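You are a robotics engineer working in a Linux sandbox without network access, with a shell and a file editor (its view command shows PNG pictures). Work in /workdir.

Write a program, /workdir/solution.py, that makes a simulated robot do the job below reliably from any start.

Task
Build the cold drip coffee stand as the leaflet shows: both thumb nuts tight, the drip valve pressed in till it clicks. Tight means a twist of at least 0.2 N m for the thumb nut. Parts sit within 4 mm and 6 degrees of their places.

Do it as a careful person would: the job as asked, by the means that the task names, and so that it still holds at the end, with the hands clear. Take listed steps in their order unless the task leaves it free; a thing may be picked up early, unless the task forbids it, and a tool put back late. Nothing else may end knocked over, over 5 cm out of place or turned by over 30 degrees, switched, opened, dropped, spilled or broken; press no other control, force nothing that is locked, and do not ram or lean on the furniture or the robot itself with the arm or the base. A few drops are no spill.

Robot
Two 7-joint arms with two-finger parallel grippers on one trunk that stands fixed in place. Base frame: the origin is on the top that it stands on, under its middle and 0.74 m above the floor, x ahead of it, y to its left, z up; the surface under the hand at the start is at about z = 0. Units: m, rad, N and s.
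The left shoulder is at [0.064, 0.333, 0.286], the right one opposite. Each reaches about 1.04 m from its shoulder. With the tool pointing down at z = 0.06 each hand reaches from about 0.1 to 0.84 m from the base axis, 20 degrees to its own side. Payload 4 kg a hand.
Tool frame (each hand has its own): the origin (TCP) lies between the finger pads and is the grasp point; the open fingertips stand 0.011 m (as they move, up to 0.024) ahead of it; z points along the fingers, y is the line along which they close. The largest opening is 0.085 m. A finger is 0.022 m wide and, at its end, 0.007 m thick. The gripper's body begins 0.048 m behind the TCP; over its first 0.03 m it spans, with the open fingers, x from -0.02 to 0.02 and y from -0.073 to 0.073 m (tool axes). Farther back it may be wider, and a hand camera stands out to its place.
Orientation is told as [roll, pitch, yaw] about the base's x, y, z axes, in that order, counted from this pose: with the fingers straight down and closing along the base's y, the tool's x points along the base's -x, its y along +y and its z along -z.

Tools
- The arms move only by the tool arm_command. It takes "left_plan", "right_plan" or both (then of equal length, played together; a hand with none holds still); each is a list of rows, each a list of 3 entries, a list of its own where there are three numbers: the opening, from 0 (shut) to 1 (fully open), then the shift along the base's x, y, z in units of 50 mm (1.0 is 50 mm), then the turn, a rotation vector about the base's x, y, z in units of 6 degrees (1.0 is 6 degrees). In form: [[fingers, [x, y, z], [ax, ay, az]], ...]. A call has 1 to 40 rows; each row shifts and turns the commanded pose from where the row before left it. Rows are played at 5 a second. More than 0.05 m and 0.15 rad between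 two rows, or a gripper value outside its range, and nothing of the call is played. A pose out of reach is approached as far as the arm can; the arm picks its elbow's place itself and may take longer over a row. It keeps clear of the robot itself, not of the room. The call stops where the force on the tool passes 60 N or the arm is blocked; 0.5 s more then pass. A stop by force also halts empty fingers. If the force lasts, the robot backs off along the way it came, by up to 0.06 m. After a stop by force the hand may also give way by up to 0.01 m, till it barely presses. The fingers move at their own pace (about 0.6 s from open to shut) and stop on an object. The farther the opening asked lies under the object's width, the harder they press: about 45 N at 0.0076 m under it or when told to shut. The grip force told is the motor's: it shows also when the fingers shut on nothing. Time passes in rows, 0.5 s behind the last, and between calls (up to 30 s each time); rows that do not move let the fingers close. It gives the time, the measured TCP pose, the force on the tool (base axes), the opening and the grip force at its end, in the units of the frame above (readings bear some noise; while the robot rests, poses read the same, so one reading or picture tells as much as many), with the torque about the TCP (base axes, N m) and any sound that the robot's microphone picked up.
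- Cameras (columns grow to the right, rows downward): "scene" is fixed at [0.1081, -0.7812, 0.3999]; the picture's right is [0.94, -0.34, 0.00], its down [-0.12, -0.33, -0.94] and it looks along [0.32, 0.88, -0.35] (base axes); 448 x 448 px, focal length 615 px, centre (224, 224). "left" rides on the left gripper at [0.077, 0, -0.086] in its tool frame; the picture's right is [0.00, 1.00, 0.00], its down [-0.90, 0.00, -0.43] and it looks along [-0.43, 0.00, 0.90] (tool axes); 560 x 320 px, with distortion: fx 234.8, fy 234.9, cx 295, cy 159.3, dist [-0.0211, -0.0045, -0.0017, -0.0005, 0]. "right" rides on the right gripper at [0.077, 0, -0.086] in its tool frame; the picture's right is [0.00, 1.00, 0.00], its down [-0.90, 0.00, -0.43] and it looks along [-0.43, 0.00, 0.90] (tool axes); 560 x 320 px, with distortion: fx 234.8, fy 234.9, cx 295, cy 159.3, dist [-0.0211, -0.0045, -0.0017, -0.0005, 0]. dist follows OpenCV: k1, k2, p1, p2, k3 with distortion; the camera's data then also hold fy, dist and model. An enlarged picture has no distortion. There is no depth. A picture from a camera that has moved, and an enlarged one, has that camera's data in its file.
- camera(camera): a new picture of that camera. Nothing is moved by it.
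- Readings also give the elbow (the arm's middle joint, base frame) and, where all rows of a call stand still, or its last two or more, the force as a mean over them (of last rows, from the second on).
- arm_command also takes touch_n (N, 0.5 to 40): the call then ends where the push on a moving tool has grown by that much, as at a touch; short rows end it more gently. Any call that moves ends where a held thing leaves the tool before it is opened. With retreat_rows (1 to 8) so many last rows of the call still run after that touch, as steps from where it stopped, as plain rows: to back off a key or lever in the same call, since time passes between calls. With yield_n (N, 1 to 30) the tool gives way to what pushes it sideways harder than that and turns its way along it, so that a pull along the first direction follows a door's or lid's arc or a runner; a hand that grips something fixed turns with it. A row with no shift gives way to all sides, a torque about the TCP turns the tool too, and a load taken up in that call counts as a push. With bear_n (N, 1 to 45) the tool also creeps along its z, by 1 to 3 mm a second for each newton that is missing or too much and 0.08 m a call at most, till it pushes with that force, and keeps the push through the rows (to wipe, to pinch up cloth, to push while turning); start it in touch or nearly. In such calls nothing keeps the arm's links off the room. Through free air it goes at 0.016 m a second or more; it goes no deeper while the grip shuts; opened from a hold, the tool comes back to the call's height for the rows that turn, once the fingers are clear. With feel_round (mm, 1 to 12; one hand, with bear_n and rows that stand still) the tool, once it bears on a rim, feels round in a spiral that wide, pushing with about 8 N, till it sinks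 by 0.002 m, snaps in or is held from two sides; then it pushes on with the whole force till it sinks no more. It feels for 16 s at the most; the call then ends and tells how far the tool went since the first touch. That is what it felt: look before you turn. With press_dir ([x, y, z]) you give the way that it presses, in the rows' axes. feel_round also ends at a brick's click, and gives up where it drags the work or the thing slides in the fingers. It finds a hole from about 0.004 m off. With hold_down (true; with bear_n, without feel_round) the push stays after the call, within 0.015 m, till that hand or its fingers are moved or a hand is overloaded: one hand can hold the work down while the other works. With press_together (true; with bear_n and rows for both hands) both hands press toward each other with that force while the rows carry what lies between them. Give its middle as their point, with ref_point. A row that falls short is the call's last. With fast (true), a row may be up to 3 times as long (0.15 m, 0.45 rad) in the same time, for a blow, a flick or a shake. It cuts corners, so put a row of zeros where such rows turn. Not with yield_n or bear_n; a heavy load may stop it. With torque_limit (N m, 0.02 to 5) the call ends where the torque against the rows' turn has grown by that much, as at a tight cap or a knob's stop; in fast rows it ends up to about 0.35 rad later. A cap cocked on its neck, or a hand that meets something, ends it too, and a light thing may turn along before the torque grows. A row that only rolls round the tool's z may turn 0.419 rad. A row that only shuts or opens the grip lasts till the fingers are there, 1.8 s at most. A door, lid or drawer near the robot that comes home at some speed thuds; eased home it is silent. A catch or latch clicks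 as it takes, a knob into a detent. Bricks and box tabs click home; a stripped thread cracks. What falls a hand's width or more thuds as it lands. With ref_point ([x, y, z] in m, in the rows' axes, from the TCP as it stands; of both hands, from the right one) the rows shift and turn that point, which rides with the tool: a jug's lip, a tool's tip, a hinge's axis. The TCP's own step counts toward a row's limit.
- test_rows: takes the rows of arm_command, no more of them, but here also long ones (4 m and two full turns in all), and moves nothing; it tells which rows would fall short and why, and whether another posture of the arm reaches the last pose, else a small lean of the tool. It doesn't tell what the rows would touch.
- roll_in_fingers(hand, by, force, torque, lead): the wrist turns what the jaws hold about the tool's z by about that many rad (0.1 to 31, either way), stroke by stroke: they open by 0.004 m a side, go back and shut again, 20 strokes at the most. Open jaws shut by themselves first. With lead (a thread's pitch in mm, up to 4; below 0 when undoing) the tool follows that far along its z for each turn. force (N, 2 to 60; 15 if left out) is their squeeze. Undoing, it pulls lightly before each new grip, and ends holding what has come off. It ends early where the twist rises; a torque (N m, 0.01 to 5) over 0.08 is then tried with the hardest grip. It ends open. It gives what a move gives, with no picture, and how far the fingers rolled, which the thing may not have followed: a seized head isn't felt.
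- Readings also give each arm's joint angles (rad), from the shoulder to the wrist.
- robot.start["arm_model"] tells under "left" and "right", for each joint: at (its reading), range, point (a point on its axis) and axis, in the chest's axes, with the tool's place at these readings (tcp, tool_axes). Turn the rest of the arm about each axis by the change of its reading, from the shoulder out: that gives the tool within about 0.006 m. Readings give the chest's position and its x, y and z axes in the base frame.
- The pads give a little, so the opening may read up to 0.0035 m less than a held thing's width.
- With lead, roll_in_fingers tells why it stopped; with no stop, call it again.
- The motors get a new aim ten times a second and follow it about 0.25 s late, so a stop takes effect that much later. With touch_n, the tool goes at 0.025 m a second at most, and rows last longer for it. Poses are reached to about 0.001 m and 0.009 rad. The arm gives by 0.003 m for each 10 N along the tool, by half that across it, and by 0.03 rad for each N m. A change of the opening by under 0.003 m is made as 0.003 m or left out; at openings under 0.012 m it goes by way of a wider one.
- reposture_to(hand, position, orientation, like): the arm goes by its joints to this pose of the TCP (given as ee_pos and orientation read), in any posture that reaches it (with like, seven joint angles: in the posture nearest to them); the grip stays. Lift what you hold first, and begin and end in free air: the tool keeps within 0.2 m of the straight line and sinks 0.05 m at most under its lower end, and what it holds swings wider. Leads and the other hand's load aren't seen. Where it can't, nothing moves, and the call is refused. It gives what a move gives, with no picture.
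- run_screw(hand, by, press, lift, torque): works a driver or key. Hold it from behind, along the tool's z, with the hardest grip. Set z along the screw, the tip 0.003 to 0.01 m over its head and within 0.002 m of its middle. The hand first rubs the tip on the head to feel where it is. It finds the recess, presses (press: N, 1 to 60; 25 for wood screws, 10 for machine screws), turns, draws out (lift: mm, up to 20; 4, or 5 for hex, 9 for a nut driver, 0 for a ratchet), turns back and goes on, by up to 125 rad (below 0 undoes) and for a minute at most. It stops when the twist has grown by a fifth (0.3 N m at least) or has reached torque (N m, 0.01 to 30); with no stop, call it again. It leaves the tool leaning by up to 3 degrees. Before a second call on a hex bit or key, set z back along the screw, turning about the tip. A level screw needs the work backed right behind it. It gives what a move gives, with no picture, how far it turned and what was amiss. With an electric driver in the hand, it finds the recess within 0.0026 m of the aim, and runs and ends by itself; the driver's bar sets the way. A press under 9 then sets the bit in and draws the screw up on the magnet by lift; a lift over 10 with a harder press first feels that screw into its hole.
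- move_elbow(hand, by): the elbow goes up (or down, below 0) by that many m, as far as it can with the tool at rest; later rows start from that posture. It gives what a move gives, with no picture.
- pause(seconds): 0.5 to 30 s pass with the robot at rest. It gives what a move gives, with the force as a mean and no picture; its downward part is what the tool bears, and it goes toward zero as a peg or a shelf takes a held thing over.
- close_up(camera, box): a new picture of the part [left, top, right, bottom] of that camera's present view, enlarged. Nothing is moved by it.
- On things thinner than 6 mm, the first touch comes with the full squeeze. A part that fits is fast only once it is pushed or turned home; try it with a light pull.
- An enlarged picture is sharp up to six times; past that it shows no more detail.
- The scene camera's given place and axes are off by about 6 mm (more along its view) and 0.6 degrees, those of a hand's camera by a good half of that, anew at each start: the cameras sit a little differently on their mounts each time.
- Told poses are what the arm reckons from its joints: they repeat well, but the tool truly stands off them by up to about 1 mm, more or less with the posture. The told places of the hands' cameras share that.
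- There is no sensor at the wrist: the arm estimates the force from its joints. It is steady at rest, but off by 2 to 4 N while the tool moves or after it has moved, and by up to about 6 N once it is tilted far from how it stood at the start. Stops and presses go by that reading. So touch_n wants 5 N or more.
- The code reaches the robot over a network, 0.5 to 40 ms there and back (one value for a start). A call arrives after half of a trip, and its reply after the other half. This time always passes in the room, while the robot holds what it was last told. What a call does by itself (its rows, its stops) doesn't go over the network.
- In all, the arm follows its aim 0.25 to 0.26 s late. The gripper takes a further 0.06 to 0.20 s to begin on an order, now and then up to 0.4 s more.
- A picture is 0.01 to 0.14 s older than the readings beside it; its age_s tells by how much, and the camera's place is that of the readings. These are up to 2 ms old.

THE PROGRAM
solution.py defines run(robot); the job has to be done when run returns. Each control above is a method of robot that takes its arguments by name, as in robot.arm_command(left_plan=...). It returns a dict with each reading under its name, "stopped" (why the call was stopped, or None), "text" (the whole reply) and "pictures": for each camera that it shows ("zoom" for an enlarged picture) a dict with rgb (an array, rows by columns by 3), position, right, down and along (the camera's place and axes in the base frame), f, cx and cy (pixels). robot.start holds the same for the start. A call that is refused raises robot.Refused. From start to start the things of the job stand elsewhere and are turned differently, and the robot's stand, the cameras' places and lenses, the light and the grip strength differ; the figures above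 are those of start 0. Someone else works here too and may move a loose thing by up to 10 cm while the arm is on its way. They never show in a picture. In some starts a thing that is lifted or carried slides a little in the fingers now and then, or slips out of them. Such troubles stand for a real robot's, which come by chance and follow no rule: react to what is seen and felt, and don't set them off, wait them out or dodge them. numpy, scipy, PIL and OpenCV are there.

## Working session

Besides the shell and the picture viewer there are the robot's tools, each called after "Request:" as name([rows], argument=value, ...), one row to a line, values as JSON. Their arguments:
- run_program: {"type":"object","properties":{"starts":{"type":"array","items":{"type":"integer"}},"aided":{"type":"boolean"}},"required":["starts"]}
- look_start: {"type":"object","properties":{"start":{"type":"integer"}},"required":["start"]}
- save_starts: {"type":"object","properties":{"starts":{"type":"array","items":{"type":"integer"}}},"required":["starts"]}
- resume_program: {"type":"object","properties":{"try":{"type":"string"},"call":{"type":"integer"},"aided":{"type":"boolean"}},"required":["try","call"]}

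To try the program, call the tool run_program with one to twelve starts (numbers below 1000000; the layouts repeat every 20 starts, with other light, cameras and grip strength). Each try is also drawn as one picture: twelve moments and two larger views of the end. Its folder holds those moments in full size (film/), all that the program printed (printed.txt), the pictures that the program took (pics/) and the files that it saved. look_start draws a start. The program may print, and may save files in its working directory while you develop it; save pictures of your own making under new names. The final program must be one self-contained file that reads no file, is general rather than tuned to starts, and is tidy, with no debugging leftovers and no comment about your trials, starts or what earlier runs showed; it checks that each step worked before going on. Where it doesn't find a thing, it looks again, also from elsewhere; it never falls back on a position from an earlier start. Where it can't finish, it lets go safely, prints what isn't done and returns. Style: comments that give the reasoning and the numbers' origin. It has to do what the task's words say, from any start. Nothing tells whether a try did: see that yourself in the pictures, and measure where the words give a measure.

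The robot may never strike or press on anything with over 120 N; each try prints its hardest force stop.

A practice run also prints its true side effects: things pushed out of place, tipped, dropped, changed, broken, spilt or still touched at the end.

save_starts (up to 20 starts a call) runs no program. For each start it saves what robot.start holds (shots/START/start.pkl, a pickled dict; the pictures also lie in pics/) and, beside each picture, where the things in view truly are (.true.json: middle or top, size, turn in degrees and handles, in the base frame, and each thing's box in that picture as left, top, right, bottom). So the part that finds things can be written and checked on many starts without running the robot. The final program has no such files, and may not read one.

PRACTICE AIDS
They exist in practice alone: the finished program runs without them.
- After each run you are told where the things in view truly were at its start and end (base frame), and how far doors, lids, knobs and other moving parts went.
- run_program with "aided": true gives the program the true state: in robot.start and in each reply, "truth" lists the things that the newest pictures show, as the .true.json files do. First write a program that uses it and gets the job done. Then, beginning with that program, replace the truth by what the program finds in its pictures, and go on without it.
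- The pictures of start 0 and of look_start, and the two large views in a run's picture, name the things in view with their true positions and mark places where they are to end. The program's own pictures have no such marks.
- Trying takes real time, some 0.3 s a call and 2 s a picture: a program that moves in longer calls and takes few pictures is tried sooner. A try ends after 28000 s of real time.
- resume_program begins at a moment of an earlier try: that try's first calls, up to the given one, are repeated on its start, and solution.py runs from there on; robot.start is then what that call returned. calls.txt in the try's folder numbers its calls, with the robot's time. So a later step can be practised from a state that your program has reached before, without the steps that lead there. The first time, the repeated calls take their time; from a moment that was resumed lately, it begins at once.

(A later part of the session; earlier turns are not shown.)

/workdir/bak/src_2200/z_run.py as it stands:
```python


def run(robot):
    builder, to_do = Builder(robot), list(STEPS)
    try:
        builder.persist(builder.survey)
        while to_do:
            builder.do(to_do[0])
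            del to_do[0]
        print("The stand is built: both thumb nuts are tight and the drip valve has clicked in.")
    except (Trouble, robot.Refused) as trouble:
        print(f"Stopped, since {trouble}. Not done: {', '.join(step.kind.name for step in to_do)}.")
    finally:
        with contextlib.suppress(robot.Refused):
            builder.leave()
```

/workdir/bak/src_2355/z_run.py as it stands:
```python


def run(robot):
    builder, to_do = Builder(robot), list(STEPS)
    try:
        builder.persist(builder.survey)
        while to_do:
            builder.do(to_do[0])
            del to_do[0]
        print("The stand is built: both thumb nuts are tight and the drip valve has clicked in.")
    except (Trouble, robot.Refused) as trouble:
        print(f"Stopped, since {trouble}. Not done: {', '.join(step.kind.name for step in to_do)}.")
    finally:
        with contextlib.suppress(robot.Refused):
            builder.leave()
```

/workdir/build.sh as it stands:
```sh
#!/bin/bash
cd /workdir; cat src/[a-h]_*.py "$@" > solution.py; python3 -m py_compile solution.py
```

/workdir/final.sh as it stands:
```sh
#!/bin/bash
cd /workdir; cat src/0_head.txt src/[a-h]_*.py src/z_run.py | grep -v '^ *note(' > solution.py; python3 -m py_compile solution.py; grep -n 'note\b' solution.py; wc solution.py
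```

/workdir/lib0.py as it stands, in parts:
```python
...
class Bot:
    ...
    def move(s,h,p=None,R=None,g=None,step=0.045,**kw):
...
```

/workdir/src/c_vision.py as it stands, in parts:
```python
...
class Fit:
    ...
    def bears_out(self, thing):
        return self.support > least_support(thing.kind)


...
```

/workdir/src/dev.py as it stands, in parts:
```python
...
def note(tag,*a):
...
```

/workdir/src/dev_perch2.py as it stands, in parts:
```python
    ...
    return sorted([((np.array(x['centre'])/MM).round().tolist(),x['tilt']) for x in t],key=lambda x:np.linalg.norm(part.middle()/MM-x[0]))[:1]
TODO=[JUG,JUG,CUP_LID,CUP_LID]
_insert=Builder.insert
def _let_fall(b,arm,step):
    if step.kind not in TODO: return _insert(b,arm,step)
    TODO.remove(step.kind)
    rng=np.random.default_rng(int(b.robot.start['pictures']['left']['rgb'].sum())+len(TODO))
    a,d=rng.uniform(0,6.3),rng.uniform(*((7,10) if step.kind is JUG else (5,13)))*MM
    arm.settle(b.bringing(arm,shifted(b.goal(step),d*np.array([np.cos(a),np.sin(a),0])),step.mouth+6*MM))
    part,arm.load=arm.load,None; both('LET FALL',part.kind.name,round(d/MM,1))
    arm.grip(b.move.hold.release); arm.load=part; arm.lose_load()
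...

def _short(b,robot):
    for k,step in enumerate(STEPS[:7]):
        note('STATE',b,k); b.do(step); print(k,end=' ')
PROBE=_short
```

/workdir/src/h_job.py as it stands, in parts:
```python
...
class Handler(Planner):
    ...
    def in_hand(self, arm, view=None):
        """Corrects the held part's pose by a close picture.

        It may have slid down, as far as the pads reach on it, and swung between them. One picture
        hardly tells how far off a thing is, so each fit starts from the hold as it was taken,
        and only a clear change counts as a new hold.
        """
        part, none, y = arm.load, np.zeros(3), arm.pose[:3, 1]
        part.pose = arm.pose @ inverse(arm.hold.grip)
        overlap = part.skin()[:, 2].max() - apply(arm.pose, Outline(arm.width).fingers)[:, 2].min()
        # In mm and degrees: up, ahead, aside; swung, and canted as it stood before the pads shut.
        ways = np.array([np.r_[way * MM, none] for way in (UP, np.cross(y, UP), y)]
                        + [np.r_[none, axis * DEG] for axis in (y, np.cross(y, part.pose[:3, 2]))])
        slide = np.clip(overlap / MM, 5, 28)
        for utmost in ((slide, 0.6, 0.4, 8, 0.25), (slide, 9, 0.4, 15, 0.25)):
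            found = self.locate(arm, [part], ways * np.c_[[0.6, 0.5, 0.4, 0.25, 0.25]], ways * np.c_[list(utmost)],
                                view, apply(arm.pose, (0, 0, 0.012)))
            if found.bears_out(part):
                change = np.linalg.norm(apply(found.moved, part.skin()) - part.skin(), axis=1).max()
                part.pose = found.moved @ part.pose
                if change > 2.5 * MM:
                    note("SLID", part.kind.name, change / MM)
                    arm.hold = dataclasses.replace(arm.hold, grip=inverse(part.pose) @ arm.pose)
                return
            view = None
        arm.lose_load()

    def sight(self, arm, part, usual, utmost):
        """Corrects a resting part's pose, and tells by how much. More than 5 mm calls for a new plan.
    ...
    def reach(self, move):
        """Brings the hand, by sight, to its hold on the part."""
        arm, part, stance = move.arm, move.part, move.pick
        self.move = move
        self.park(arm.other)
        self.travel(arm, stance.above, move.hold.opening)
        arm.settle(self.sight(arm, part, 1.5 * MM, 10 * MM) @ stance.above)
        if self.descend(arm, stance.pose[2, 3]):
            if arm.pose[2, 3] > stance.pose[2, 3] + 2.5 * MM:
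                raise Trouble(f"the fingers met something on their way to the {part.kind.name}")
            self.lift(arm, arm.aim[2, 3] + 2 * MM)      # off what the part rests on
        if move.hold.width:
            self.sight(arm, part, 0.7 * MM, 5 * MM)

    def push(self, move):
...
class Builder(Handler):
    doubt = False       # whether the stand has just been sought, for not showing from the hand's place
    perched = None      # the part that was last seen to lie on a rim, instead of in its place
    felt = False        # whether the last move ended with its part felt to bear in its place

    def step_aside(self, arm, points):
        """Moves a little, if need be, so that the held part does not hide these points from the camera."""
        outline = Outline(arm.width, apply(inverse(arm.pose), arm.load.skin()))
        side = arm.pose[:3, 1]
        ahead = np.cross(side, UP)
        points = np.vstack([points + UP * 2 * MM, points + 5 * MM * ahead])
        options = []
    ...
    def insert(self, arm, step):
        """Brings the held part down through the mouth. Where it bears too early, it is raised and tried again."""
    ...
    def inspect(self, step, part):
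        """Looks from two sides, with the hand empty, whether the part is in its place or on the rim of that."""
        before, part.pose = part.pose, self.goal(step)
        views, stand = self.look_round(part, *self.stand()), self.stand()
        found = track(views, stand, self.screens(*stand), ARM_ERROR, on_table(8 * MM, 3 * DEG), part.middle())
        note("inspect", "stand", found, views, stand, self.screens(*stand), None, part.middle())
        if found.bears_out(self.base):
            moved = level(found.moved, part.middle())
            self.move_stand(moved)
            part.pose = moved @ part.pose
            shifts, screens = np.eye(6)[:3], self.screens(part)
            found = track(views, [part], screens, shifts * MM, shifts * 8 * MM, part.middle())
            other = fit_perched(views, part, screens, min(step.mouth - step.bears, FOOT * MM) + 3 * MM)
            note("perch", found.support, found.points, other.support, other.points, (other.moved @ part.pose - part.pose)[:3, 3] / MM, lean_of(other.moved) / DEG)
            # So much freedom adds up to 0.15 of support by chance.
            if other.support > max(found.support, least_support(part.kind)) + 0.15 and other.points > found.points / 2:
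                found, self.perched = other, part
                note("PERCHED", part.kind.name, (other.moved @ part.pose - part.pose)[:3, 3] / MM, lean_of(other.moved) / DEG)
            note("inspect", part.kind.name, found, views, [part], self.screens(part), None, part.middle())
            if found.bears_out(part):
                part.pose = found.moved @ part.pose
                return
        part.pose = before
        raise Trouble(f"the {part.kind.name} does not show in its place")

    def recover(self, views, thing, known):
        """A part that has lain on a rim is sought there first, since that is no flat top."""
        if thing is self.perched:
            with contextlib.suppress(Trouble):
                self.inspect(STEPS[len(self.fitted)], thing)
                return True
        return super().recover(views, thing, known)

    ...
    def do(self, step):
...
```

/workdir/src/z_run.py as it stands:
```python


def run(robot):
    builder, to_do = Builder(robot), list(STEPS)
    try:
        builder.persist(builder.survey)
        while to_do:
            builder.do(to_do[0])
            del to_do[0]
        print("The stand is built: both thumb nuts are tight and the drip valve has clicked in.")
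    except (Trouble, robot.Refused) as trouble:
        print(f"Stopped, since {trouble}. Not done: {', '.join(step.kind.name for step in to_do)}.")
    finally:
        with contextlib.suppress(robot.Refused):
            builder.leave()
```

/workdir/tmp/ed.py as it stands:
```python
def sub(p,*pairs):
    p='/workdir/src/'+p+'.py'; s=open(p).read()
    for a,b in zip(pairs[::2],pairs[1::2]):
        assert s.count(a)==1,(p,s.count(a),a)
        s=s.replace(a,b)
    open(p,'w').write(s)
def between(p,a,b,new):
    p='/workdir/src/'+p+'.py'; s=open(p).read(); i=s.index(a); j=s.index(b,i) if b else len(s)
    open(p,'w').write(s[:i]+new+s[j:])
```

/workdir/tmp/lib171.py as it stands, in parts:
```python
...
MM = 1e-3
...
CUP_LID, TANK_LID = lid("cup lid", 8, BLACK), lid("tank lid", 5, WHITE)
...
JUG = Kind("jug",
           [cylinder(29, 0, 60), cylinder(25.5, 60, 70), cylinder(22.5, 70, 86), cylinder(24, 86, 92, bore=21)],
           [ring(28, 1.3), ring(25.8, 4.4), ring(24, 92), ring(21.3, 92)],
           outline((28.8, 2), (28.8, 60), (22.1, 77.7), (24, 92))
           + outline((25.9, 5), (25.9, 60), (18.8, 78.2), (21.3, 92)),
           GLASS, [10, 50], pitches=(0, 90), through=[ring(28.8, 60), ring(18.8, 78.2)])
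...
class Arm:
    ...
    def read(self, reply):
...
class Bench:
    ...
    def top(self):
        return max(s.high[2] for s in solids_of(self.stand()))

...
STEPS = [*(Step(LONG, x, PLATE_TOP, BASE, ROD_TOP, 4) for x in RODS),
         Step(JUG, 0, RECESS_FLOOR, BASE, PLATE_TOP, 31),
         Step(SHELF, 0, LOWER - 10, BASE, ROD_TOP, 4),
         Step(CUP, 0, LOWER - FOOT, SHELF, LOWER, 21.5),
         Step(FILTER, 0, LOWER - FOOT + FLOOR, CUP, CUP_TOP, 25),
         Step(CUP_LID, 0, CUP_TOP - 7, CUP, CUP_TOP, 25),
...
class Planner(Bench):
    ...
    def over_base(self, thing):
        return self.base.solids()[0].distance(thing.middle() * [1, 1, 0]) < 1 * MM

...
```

```bash
cd /workdir && grep -v "TEXT\|posture\|elbow\|repost" runs/042_start5/notes.txt | awk '/LET FALL jug 7.8/{p=1} p' | cut -c1-170 | head -120
```

```text
LET FALL jug 7.8
  #60 inspect stand+: sup 0.74 n 1072 shift [ 0.26 -0.04 -0.02] turn [-0.07  0.07 -0.28] views 2
  perch 0.49 486 0.52 686 [ 4.66 -2.04  5.72] 7.19
  #62 inspect jug: sup 0.49 n 486 shift [-0.08 -0.31  1.39] turn [0. 0. 0.] views 2
  seen jug [316.0, 18.0, 63.0] 0 true [([318.0, 18.0, 65.0], 7)]
[367] STEP jug True left -50.00 0.85
  #64 locate jug: sup 0.42 n 247 shift [0.29 0.19 0.  ] turn [0. 0. 0.] 
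  settle [-0.06 -0.07 -0.25] [0.19 0.03 0.11]
  settle [-0.06 -0.17  0.05] [-0.47 -0.13 -0.34]
  settle [-0.06  0.13  0.35] [0.24 0.   0.11]
  lower 271.95 False [   0.24   -0.17 -268.85] [ 1.   2.1 -0.9]
  #65 locate jug: sup 0.34 n 271 shift [-2.99  3.12  0.  ] turn [0. 0. 0.] 
  grip 57.10 [ 1.3  2.  -0.7]
  #66 held jug: sup 0.35 n 386 shift [ 0.48 -0.38 -0.63] turn [-0.06 -0.01 -0.  ] 
  #67 held jug: sup 0.37 n 386 shift [ 0.52 -0.37 -0.59] turn [-0.02 -0.02  0.  ] 
  #68 locate base+: sup 0.69 n 46 shift [-0.49  0.26  0.06] turn [-0.03  0.   -0.09] 
  settle [ 0.    0.06 -0.48] [0.16 0.02 0.04]
  settle [-0.1  -0.04  0.52] [0.16 0.02 0.04]
  settle [-0.3  -0.04 -0.88] [ 0.19  0.08 -0.04]
  lower 246.18 False [  -0.6    -0.24 -245.58] [-0.5  2.3 -0.7]
  settle [-0.37  0.27 -0.49] [-0.08  0.18 -0.45]
  settle [ 0.53 -0.23  0.51] [-0.08  0.18  0.07]
  settle [ 0.43 -0.23  0.31] [-0.36 -0.26  0.05]
LET FALL jug 7.7
  #69 inspect stand+: sup 0.72 n 1071 shift [0.51 0.41 0.05] turn [-0.03  0.03  0.03] views 2
  perch 0.42 482 0.51 645 [3.31 9.84 4.86] 9.42
  #71 inspect jug: sup 0.42 n 482 shift [ 0.19 -0.03 -0.59] turn [0. 0. 0.] views 2
  seen jug [316.0, 18.0, 61.0] 0 true [([318.0, 21.0, 66.0], 9)]
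[399] STEP jug True left -50.00 0.87
  #73 locate jug: sup 0.40 n 247 shift [0.58 0.23 0.  ] turn [0. 0. 0.] 
  settle [ 0.01 -0.7  -0.65] [-0.12  0.06 -0.1 ]
  settle [-0.19  1.3   0.45] [ 0.19 -0.09  0.3 ]
  settle [ 0.41 -0.2   0.05] [ 0.19 -0.09 -0.16]
  lower 273.64 False [   0.01   -0.7  -275.25] [1.8 1.6 1.9]
  #74 locate jug: sup 0.24 n 261 shift [0.36 0.03 0.  ] turn [0. 0. 0.] 
[410] trouble the jug is not where it was
  follow 0.78 1191 [0.3  0.05]
  there shelf 0.75 799
  there shelf 0.70 726
  there short sleeve 0.86 185
  there short sleeve 0.86 232
  there water tank 0.69 375
  there grounds cup 0.76 523
  there thumb nut 0.81 292
  there thumb nut 0.79 251
  there drip valve 0.73 180
  there cup lid 0.64 331
  there tank lid 0.80 359
  there filter 0.73 632
  hint jug 0.14 [605.02 207.51  29.  ] 90.00 False
  #75 recover jug: sup 0.00 n 0 shift [0. 0. 0.] turn [0. 0. 0.] views 2
  hint jug 0.11 [ 98.14 358.32  29.  ] 90.00 False
  #77 recover jug: sup 0.00 n 0 shift [0. 0. 0.] turn [0. 0. 0.] views 2
  follow 0.77 2969 [-0.07  0.33]
  there shelf 0.76 1555
  there shelf 0.73 1709
  there short sleeve 0.86 735
  there short sleeve 0.86 668
  there water tank 0.68 837
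  there grounds cup 0.75 1216
  there thumb nut 0.78 627
  there thumb nut 0.77 475
  there drip valve 0.74 463
  there cup lid 0.66 619
  there tank lid 0.75 777
  there filter 0.73 1219
  hint jug 0.11 [43.73 30.79 29.  ] 90.00 29.80
  #79 recover jug: sup 0.68 n 57 shift [ 0.01 -0.01  0.  ] turn [ 0. -0.  0.] views 2
[476] trouble no hand finds room to fit the jug
  follow 0.76 1339 [ 0.12 -0.43]
  there shelf 0.76 797
  there shelf 0.70 728
  there short sleeve 0.84 187
  there short sleeve 0.87 232
  there water tank 0.69 375
  there grounds cup 0.74 526
  there thumb nut 0.80 293
  there thumb nut 0.79 246
  there drip valve 0.71 180
  there cup lid 0.64 324
  there tank lid 0.79 352
  there filter 0.69 632
  there jug 0.48 49
[501] trouble no hand finds room to fit the jug
  follow 0.76 1348 [-0.13  0.25]
  there shelf 0.75 805
  there shelf 0.71 731
  there short sleeve 0.86 188
  there short sleeve 0.86 232
  there water tank 0.68 376
  there grounds cup 0.74 526
  there thumb nut 0.81 300
  there thumb nut 0.79 251
  there drip valve 0.73 181
  there cup lid 0.63 332
  there tank lid 0.79 359
  there filter 0.72 632
  there jug 0.54 52
[526] trouble no hand finds room to fit the jug
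  follow 0.76 1340 [-0.01 -0.02]
  there shelf 0.76 801
  there shelf 0.71 730
  there short sleeve 0.85 186
  there short sleeve 0.85 232
  there water tank 0.67 376
  there grounds cup 0.75 526
  there thumb nut 0.82 293
  there thumb nut 0.78 248
  there drip valve 0.74 180
  there cup lid 0.62 339
  there tank lid 0.80 360
  there filter 0.69 633
  there jug 0.52 50
[551] trouble no hand finds room to fit the jug
Traceback (most recent call last):
  File "solution.py", line 2457, in run
    if PROBE: PROBE(b,robot)
              ~~~~~^^^^^^^^^
  File "solution.py", line 2491, in _short
    note('STATE',b,k); b.do(step); print(k,end=' ')
```

```bash
cd /workdir && python3 - <<'E'
import sys; sys.path.insert(0,'tmp')
from ed import *
sub('h_job','''    perched = None      # the part that was last seen to lie on a rim, instead of in its place
''','''    lodged = None       # the part that was last seen in its place, or on the rim of that
''','''                found, self.perched = other, part
''','''                found = other
''','''            if found.bears_out(part):
                part.pose = found.moved @ part.pose
                return
        part.pose = before
''','''            if found.bears_out(part):
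                part.pose, self.lodged = found.moved @ part.pose, part
                return
        part.pose = before
''','''        """A part that has lain on a rim is sought there first, since that is no flat top."""
        if thing is self.perched:
''','''        """A part that has been seen at its place is sought there first, since that is no flat top."""
        if thing is self.lodged:
''','''        if move.hold.width:
            self.sight(arm, part, 0.7 * MM, 5 * MM)
''','''        # A jug in the recess may be cocked, and would then not pass for the upright one that is sought.
        if move.hold.width and not (part.kind is JUG and self.over_base(part)):
            self.sight(arm, part, 0.7 * MM, 5 * MM)
''')
s=open('src/dev_perch2.py').read()
s=s.replace("TODO=[JUG,JUG,CUP_LID,CUP_LID]","TODO=[JUG]").replace("(7,10)","(7.5,13)").replace("+len(TODO))","+CALLS[0])")
s=s[:s.index("def _short")]+'''def _short(b,robot):
    for k,step in enumerate(STEPS[:3]):
        note('STATE',b,k); b.do(step); print(k,end=' ')
    for _ in range(2):
        b.loose.append(b.fitted.pop()); TODO.append(JUG); b.do(step)
PROBE=_short
'''
open('src/dev_perch3.py','w').write(s)
E
./build.sh src/dev.py src/dev_perch3.py
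```

```text
(no output)
```

Request:
run_program(starts=[5,25,8,19], aided=true)

```text
start 5: the program ran to its end; ended at 1216 s after 518 calls; force stops 0; side effects: none; picture: runs/043_start5/film.png
truly, at the start (base frame, m): stand base middle [0.317, 0.018, 0.132], turned -27.0 degrees; long sleeve middle [0.395, 0.315, 0.07], turned -88.0 degrees; short sleeve middle [0.398, 0.215, 0.053], turned -88.0 degrees; stand shelf middle [0.161, 0.312, 0.017], turned -98.0 degrees; long sleeve middle [0.396, 0.265, 0.07], turned -88.0 degrees; short sleeve middle [0.399, 0.166, 0.053], turned -88.0 degrees; stand shelf middle [0.25, 0.3, 0.017], turned -98.0 degrees; coffee jug middle [0.127, -0.015, 0.046], turned -104.0 degrees; grounds cup middle [0.215, -0.342, 0.034], turned 70.0 degrees; water tank middle [0.188, -0.155, 0.051], turned 169.0 degrees; steel filter middle [0.323, -0.28, 0.023], turned -143.0 degrees; cup lid middle [0.047, -0.214, 0.008], turned -171.0 degrees; tank lid middle [0.465, -0.346, 0.008], turned -36.0 degrees; thumb nut middle [0.497, 0.34, 0.007], turned -50.0 degrees; thumb nut middle [0.526, 0.398, 0.007], turned -7.0 degrees; drip valve middle [0.383, -0.149, 0.066], turned -101.0 degrees
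truly, at the end (base frame, m): stand base middle [0.317, 0.018, 0.132], turned -27.0 degrees; long sleeve middle [0.255, 0.051, 0.082], turned -105.0 degrees; short sleeve middle [0.398, 0.216, 0.053], turned -88.0 degrees; stand shelf middle [0.161, 0.312, 0.017], turned -98.0 degrees; long sleeve middle [0.379, -0.013, 0.082], turned -160.0 degrees; short sleeve middle [0.399, 0.166, 0.053], turned -88.0 degrees; stand shelf middle [0.25, 0.3, 0.017], turned -98.0 degrees; coffee jug middle [0.318, 0.019, 0.062], turned -71.0 degrees; grounds cup middle [0.215, -0.342, 0.034], turned 70.0 degrees; water tank middle [0.3, 0.161, 0.051], turned 169.0 degrees; steel filter middle [0.323, -0.28, 0.023], turned -143.0 degrees; cup lid middle [0.047, -0.214, 0.008], turned -171.0 degrees; tank lid middle [0.465, -0.346, 0.008], turned -36.0 degrees; thumb nut middle [0.497, 0.34, 0.007], turned -50.0 degrees; thumb nut middle [0.526, 0.398, 0.007], turned -7.0 degrees; drip valve middle [0.383, -0.149, 0.066], turned -101.0 degrees
edge 0.707
0   SLID long sleeve 3.14
1 Looking again, since the jug has slipped in the fingers.
LET FALL jug 8.0
Looking whether it has fallen into its place, since the jug has slipped in the fingers.
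  seen jug [316.0, 18.0, 64.0] 0 true [([315.0, 18.0, 65.0], 8)]
  SLID jug 7.26
  seen jug [317.0, 19.0, 63.0] 0 true [([317.0, 19.0, 62.0], 0)]
2 Looking again, since the jug has slipped in the fingers.
  seen jug [0.0, 0.0, -954.0] 0 true [([237.0, -109.0, 28.0], 91)]
LET FALL jug 11.7
Looking whether it has fallen into its place, since the jug has slipped in the fingers.
  seen jug [317.0, 19.0, 64.0] 0 true [([314.0, 18.0, 66.0], 9)]
  SLID jug 8.67
Looking again, since the stand does not show where it was.
  seen jug [318.0, 18.0, 63.0] 0 true [([318.0, 19.0, 62.0], 0)]
LET FALL jug 7.7
Looking whether it has fallen into its place, since the jug has slipped in the fingers.
  seen jug [316.0, 19.0, 62.0] 0 true [([318.0, 18.0, 65.0], 8)]
  SLID jug 8.27
  seen jug [317.0, 19.0, 63.0] 0 true [([318.0, 19.0, 62.0], 0)]

start 25: the program ran to its end; ended at 883 s after 418 calls; force stops 0; side effects: none; picture: runs/043_start25/film.png
truly, at the start (base frame, m): stand base middle [0.317, 0.018, 0.132], turned -27.0 degrees; long sleeve middle [0.395, 0.315, 0.07], turned -88.0 degrees; short sleeve middle [0.398, 0.215, 0.053], turned -88.0 degrees; stand shelf middle [0.161, 0.312, 0.017], turned -98.0 degrees; long sleeve middle [0.396, 0.265, 0.07], turned -88.0 degrees; short sleeve middle [0.399, 0.166, 0.053], turned -88.0 degrees; stand shelf middle [0.25, 0.3, 0.017], turned -98.0 degrees; coffee jug middle [0.127, -0.015, 0.046], turned -104.0 degrees; grounds cup middle [0.215, -0.342, 0.034], turned 70.0 degrees; water tank middle [0.188, -0.155, 0.051], turned 169.0 degrees; steel filter middle [0.323, -0.28, 0.023], turned -143.0 degrees; cup lid middle [0.047, -0.214, 0.008], turned -171.0 degrees; tank lid middle [0.465,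 -0.346, 0.008], turned -36.0 degrees; thumb nut middle [0.497, 0.34, 0.007], turned -50.0 degrees; thumb nut middle [0.526, 0.398, 0.007], turned -7.0 degrees; drip valve middle [0.383, -0.149, 0.066], turned -101.0 degrees
truly, at the end (base frame, m): stand base middle [0.317, 0.018, 0.132], turned -27.0 degrees; long sleeve middle [0.255, 0.05, 0.082], turned -105.0 degrees; short sleeve middle [0.398, 0.215, 0.053], turned -88.0 degrees; stand shelf middle [0.161, 0.312, 0.017], turned -98.0 degrees; long sleeve middle [0.379, -0.013, 0.082], turned -164.0 degrees; short sleeve middle [0.399, 0.166, 0.053], turned -88.0 degrees; stand shelf middle [0.25, 0.3, 0.017], turned -98.0 degrees; coffee jug middle [0.317, 0.018, 0.062], turned 167.0 degrees; grounds cup middle [0.215, -0.342, 0.034], turned 70.0 degrees; water tank middle [0.188, -0.155, 0.051], turned 169.0 degrees; steel filter middle [0.323, -0.28, 0.023], turned -143.0 degrees; cup lid middle [0.047, -0.214, 0.008], turned -171.0 degrees; tank lid middle [0.465, -0.346, 0.008], turned -36.0 degrees; thumb nut middle [0.497, 0.34, 0.007], turned -50.0 degrees; thumb nut middle [0.526, 0.398, 0.007], turned -7.0 degrees; drip valve middle [0.383, -0.149, 0.066], turned -101.0 degrees
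edge 0.705
0 1 LET FALL jug 8.1
Looking whether it has fallen into its place, since the jug has slipped in the fingers.
  seen jug [317.0, 18.0, 63.0] 0 true [([316.0, 20.0, 66.0], 9)]
  SLID jug 7.58
  seen jug [316.0, 18.0, 62.0] 0 true [([316.0, 18.0, 62.0], 0)]
2 Looking again, since the stand does not show where it was.
LET FALL jug 8.2
Looking whether it has fallen into its place, since the jug has slipped in the fingers.
  seen jug [316.0, 18.0, 62.0] 0 true [([317.0, 18.0, 65.0], 7)]
  SLID jug 5.73
  seen jug [317.0, 19.0, 62.0] 0 true [([317.0, 19.0, 62.0], 0)]
Looking again, since the stand does not show where it was.
LET FALL jug 9.1
Looking whether it has fallen into its place, since the jug has slipped in the fingers.
  seen jug [317.0, 18.0, 62.0] 0 true [([316.0, 18.0, 65.0], 8)]
  SLID jug 9.32
Looking again, since the stand does not show where it was.
  seen jug [316.0, 18.0, 62.0] 0 true [([317.0, 18.0, 62.0], 0)]

start 8: the program ran to its end; ended at 813 s after 369 calls; force stops 0; side effects: none; picture: runs/043_start8/film.png
truly, at the start (base frame, m): stand base middle [0.394, 0.036, 0.132], turned 175.0 degrees; long sleeve middle [0.515, 0.381, 0.07], turned -97.0 degrees; short sleeve middle [0.502, 0.282, 0.053], turned -97.0 degrees; stand shelf middle [0.244, 0.287, 0.017], turned -125.0 degrees; long sleeve middle [0.509, 0.331, 0.07], turned -97.0 degrees; short sleeve middle [0.496, 0.232, 0.053], turned -97.0 degrees; stand shelf middle [0.318, 0.235, 0.017], turned -125.0 degrees; coffee jug middle [0.327, -0.094, 0.046], turned 138.0 degrees; grounds cup middle [0.331, -0.22, 0.034], turned 166.0 degrees; water tank middle [0.519, -0.244, 0.051], turned -34.0 degrees; steel filter middle [0.42, -0.149, 0.023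], turned 90.0 degrees; cup lid middle [0.154, -0.192, 0.008], turned 147.0 degrees; tank lid middle [0.367, -0.407, 0.008], turned -171.0 degrees; thumb nut middle [0.409, 0.365, 0.007], turned 112.0 degrees; thumb nut middle [0.296, 0.46, 0.007], turned 110.0 degrees; drip valve middle [0.512, -0.119, 0.066], turned -103.0 degrees
truly, at the end (base frame, m): stand base middle [0.394, 0.036, 0.132], turned 175.0 degrees; long sleeve middle [0.463, 0.029, 0.082], turned -163.0 degrees; short sleeve middle [0.502, 0.282, 0.053], turned -97.0 degrees; stand shelf middle [0.244, 0.287, 0.017], turned -125.0 degrees; long sleeve middle [0.324, 0.042, 0.082], turned -153.0 degrees; short sleeve middle [0.496, 0.232, 0.053], turned -97.0 degrees; stand shelf middle [0.318, 0.235, 0.017], turned -125.0 degrees; coffee jug middle [0.394, 0.036, 0.062], turned 10.0 degrees; grounds cup middle [0.331, -0.22, 0.034], turned 166.0 degrees; water tank middle [0.519, -0.244, 0.051], turned -34.0 degrees; steel filter middle [0.42, -0.149, 0.023], turned 90.0 degrees; cup lid middle [0.154, -0.192, 0.008], turned 147.0 degrees; tank lid middle [0.367, -0.407, 0.008], turned -171.0 degrees; thumb nut middle [0.409, 0.365, 0.007], turned 112.0 degrees; thumb nut middle [0.296, 0.46, 0.007], turned 110.0 degrees; drip valve middle [0.512, -0.119, 0.066], turned -103.0 degrees
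edge 0.807
0 1 LET FALL jug 8.8
Looking whether it has fallen into its place, since the jug has slipped in the fingers.
  seen jug [394.0, 35.0, 63.0] 0 true [([395.0, 35.0, 65.0], 7)]
  seen jug [394.0, 34.0, 62.0] 0 true [([393.0, 35.0, 62.0], 0)]
2 LET FALL jug 7.7
Looking whether it has fallen into its place, since the jug has slipped in the fingers.
  seen jug [393.0, 35.0, 63.0] 0 true [([393.0, 35.0, 65.0], 7)]
  seen jug [394.0, 35.0, 62.0] 0 true [([394.0, 35.0, 62.0], 0)]
LET FALL jug 9.4
Looking whether it has fallen into its place, since the jug has slipped in the fingers.
  seen jug [394.0, 36.0, 63.0] 0 true [([394.0, 37.0, 65.0], 8)]
  SLID jug 5.83
  seen jug [394.0, 36.0, 62.0] 0 true [([394.0, 36.0, 62.0], 0)]

start 19: the program ran to its end; ended at 1183 s after 504 calls; force stops 0; side effects: none; picture: runs/043_start19/film.png
truly, at the start (base frame, m): stand base middle [0.387, 0.137, 0.132], turned -166.0 degrees; long sleeve middle [0.49, 0.434, 0.07], turned -93.0 degrees; short sleeve middle [0.484, 0.334, 0.053], turned -93.0 degrees; stand shelf middle [0.214, 0.389, 0.017], turned -100.0 degrees; long sleeve middle [0.487, 0.384, 0.07], turned -93.0 degrees; short sleeve middle [0.481, 0.284, 0.053], turned -93.0 degrees; stand shelf middle [0.302, 0.373, 0.017], turned -100.0 degrees; coffee jug middle [0.335, -0.121, 0.046], turned -11.0 degrees; grounds cup middle [0.119, -0.02, 0.034], turned 132.0 degrees; water tank middle [0.26, -0.297, 0.051], turned -14.0 degrees; steel filter middle [0.534, -0.274, 0.023], turned -23.0 degrees; cup lid middle [0.453, -0.166, 0.008], turned -61.0 degrees; tank lid middle [0.413, -0.01, 0.008], turned -63.0 degrees; thumb nut middle [0.204, 0.572, 0.007], turned -147.0 degrees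; thumb nut middle [0.565, 0.443, 0.007], turned 39.0 degrees; drip valve middle [0.5, -0.047, 0.066], turned -90.0 degrees
truly, at the end (base frame, m): stand base middle [0.387, 0.137, 0.132], turned -166.0 degrees; long sleeve middle [0.454, 0.154, 0.082], turned 22.0 degrees; short sleeve middle [0.484, 0.334, 0.053], turned -93.0 degrees; stand shelf middle [0.214, 0.389, 0.017], turned -100.0 degrees; long sleeve middle [0.318, 0.12, 0.082], turned -94.0 degrees; short sleeve middle [0.481, 0.284, 0.053], turned -93.0 degrees; stand shelf middle [0.302, 0.373, 0.017], turned -100.0 degrees; coffee jug middle [0.386, 0.138, 0.062], turned 39.0 degrees; grounds cup middle [0.119, -0.02, 0.034], turned 132.0 degrees; water tank middle [0.26, -0.297, 0.051], turned -14.0 degrees; steel filter middle [0.534, -0.274, 0.023], turned -23.0 degrees; cup lid middle [0.453, -0.166, 0.008], turned -61.0 degrees; tank lid middle [0.413, -0.01, 0.008], turned -63.0 degrees; thumb nut middle [0.204, 0.572, 0.007], turned -147.0 degrees; thumb nut middle [0.565, 0.443, 0.007], turned 39.0 degrees; drip valve middle [0.5, -0.047, 0.066], turned -90.0 degrees
edge 0.802
0 Looking whether it has fallen into its place, since the long sleeve has slipped in the fingers.
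Looking again, since the long sleeve does not show in its place.
Looking again, since the long sleeve has slipped in the fingers.
1 LET FALL jug 8.3
Looking whether it has fallen into its place, since the jug has slipped in the fingers.
  seen jug [387.0, 137.0, 63.0] 0 true [([385.0, 139.0, 66.0], 9)]
  SLID jug 13.04
  seen jug [387.0, 137.0, 63.0] 0 true [([386.0, 138.0, 62.0], 0)]
2 LET FALL jug 12.1
Looking whether it has fallen into its place, since the jug has slipped in the fingers.
  PERCHED jug [-9.83  5.82  5.17] 9.97
  seen jug [384.0, 138.0, 66.0] 10 true [([383.0, 139.0, 66.0], 10)]
  seen jug [387.0, 138.0, 62.0] 0 true [([386.0, 138.0, 62.0], 0)]
LET FALL jug 8.7
Looking whether it has fallen into its place, since the jug has slipped in the fingers.
  seen jug [387.0, 137.0, 63.0] 0 true [([388.0, 139.0, 66.0], 9)]
  SLID jug 8.96
  seen jug [387.0, 137.0, 62.0] 0 true [([386.0, 138.0, 62.0], 0)]
```

```bash
cd /workdir && ./final.sh && awk 'length>120' solution.py | wc -l && diff bak/solution_039.py solution.py; grep -n "open(\|pickle\|truth\|imwrite" solution.py; python3 -m pyflakes solution.py 2>&1 | head; cp solution.py bak/solution_044.py; rm -rf bak/src_044; cp -r src bak/src_044; grep "STEP\|trouble" runs/043_start5/notes.txt
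```

```text
  2375  15359 119246 solution.py
0
745a746,754
> def fit_perched(views, thing, screens, higher):
>     """As fit, for a thing that may lie on the rim that it is to go into: aside, aslant, and up to this much higher."""
>     trial = Thing(thing.kind, shifted(thing.pose, UP * higher / 2))
>     for shift, share in ((22 * MM, 0.5), (8 * MM, 0.4), (3 * MM, 0.15)):
>         found = fit(views, [trial], screens, trial.ways(shift, share * higher), trial.middle())
>         trial.pose = found.moved @ trial.pose
>     return Fit(trial.pose @ inverse(thing.pose), found.support, found.points)
> 
> 
1985c1994,1995
<         if move.hold.width:
---
>         # A jug in the recess may be cocked, and would then not pass for the upright one that is sought.
>         if move.hold.width and not (part.kind is JUG and self.over_base(part)):
2099a2110,2111
>     lodged = None       # the part that was last seen in its place, or on the rim of that
>     felt = False        # whether the last move ended with its part felt to bear in its place
2193c2205
<         """Looks from two sides, with the hand empty, whether the part is in its place."""
---
>         """Looks from two sides, with the hand empty, whether the part is in its place or on the rim of that."""
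2201,2202c2213,2218
<             shifts = np.eye(6)[:3]
<             found = track(views, [part], self.screens(part), shifts * MM, shifts * 8 * MM, part.middle())
---
>             shifts, screens = np.eye(6)[:3], self.screens(part)
>             found = track(views, [part], screens, shifts * MM, shifts * 8 * MM, part.middle())
>             other = fit_perched(views, part, screens, min(step.mouth - step.bears, FOOT * MM) + 3 * MM)
>             # So much freedom adds up to 0.15 of support by chance.
>             if other.support > max(found.support, least_support(part.kind)) + 0.15 and other.points > found.points / 2:
>                 found = other
2204c2220
<                 part.pose = found.moved @ part.pose
---
>                 part.pose, self.lodged = found.moved @ part.pose, part
2208a2225,2232
>     def recover(self, views, thing, known):
>         """A part that has been seen at its place is sought there first, since that is no flat top."""
>         if thing is self.lodged:
>             with contextlib.suppress(Trouble):
>                 self.inspect(STEPS[len(self.fitted)], thing)
>                 return True
>         return super().recover(views, thing, known)
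> 
2210c2234,2239
<         """Gets a part to its place, by as many moves as that takes, and returns it."""
---
>         """Gets a part to its place, by as many moves as that takes, and returns it.
> 
>         In a shallow seat, as those of jug and lids are, a part can lie cocked by less than the pictures
>         show. So one that has fallen in there is taken up again, and seated by feel.
>         """
>         deep = step.mouth - step.bears > 8 * MM
2212c2241
<             for part in self.loose:
---
>             for part in self.loose if deep or self.felt else []:
2220c2249
<             move = self.next_move(step)
---
>             move, self.felt = self.next_move(step), False
2230a2260
>                 self.felt = True
2306a2337
>         self.felt = False
python3.13: No module named pyflakes
[67] STEP long sleeve True left 45.00 1.00
[105] STEP long sleeve True left 45.00 1.00
[142] STEP jug True left -50.00 0.78
[153] trouble the jug has slipped in the fingers
[188] STEP jug True left -50.00 0.78
[221] STEP jug True left -50.00 0.78
[259] STEP jug True left -50.00 0.78
[269] trouble the jug has slipped in the fingers
[310] STEP water tank False left 0.00 1.00
[338] STEP jug False left -62.00 1.00
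[364] STEP jug True left -50.00 0.78
[393] STEP jug True left -50.00 0.78
[409] trouble the stand does not show where it was
[423] STEP jug True left -0.00 0.56
[453] STEP jug True left -50.00 0.76
[480] STEP jug True left -50.00 0.78
```

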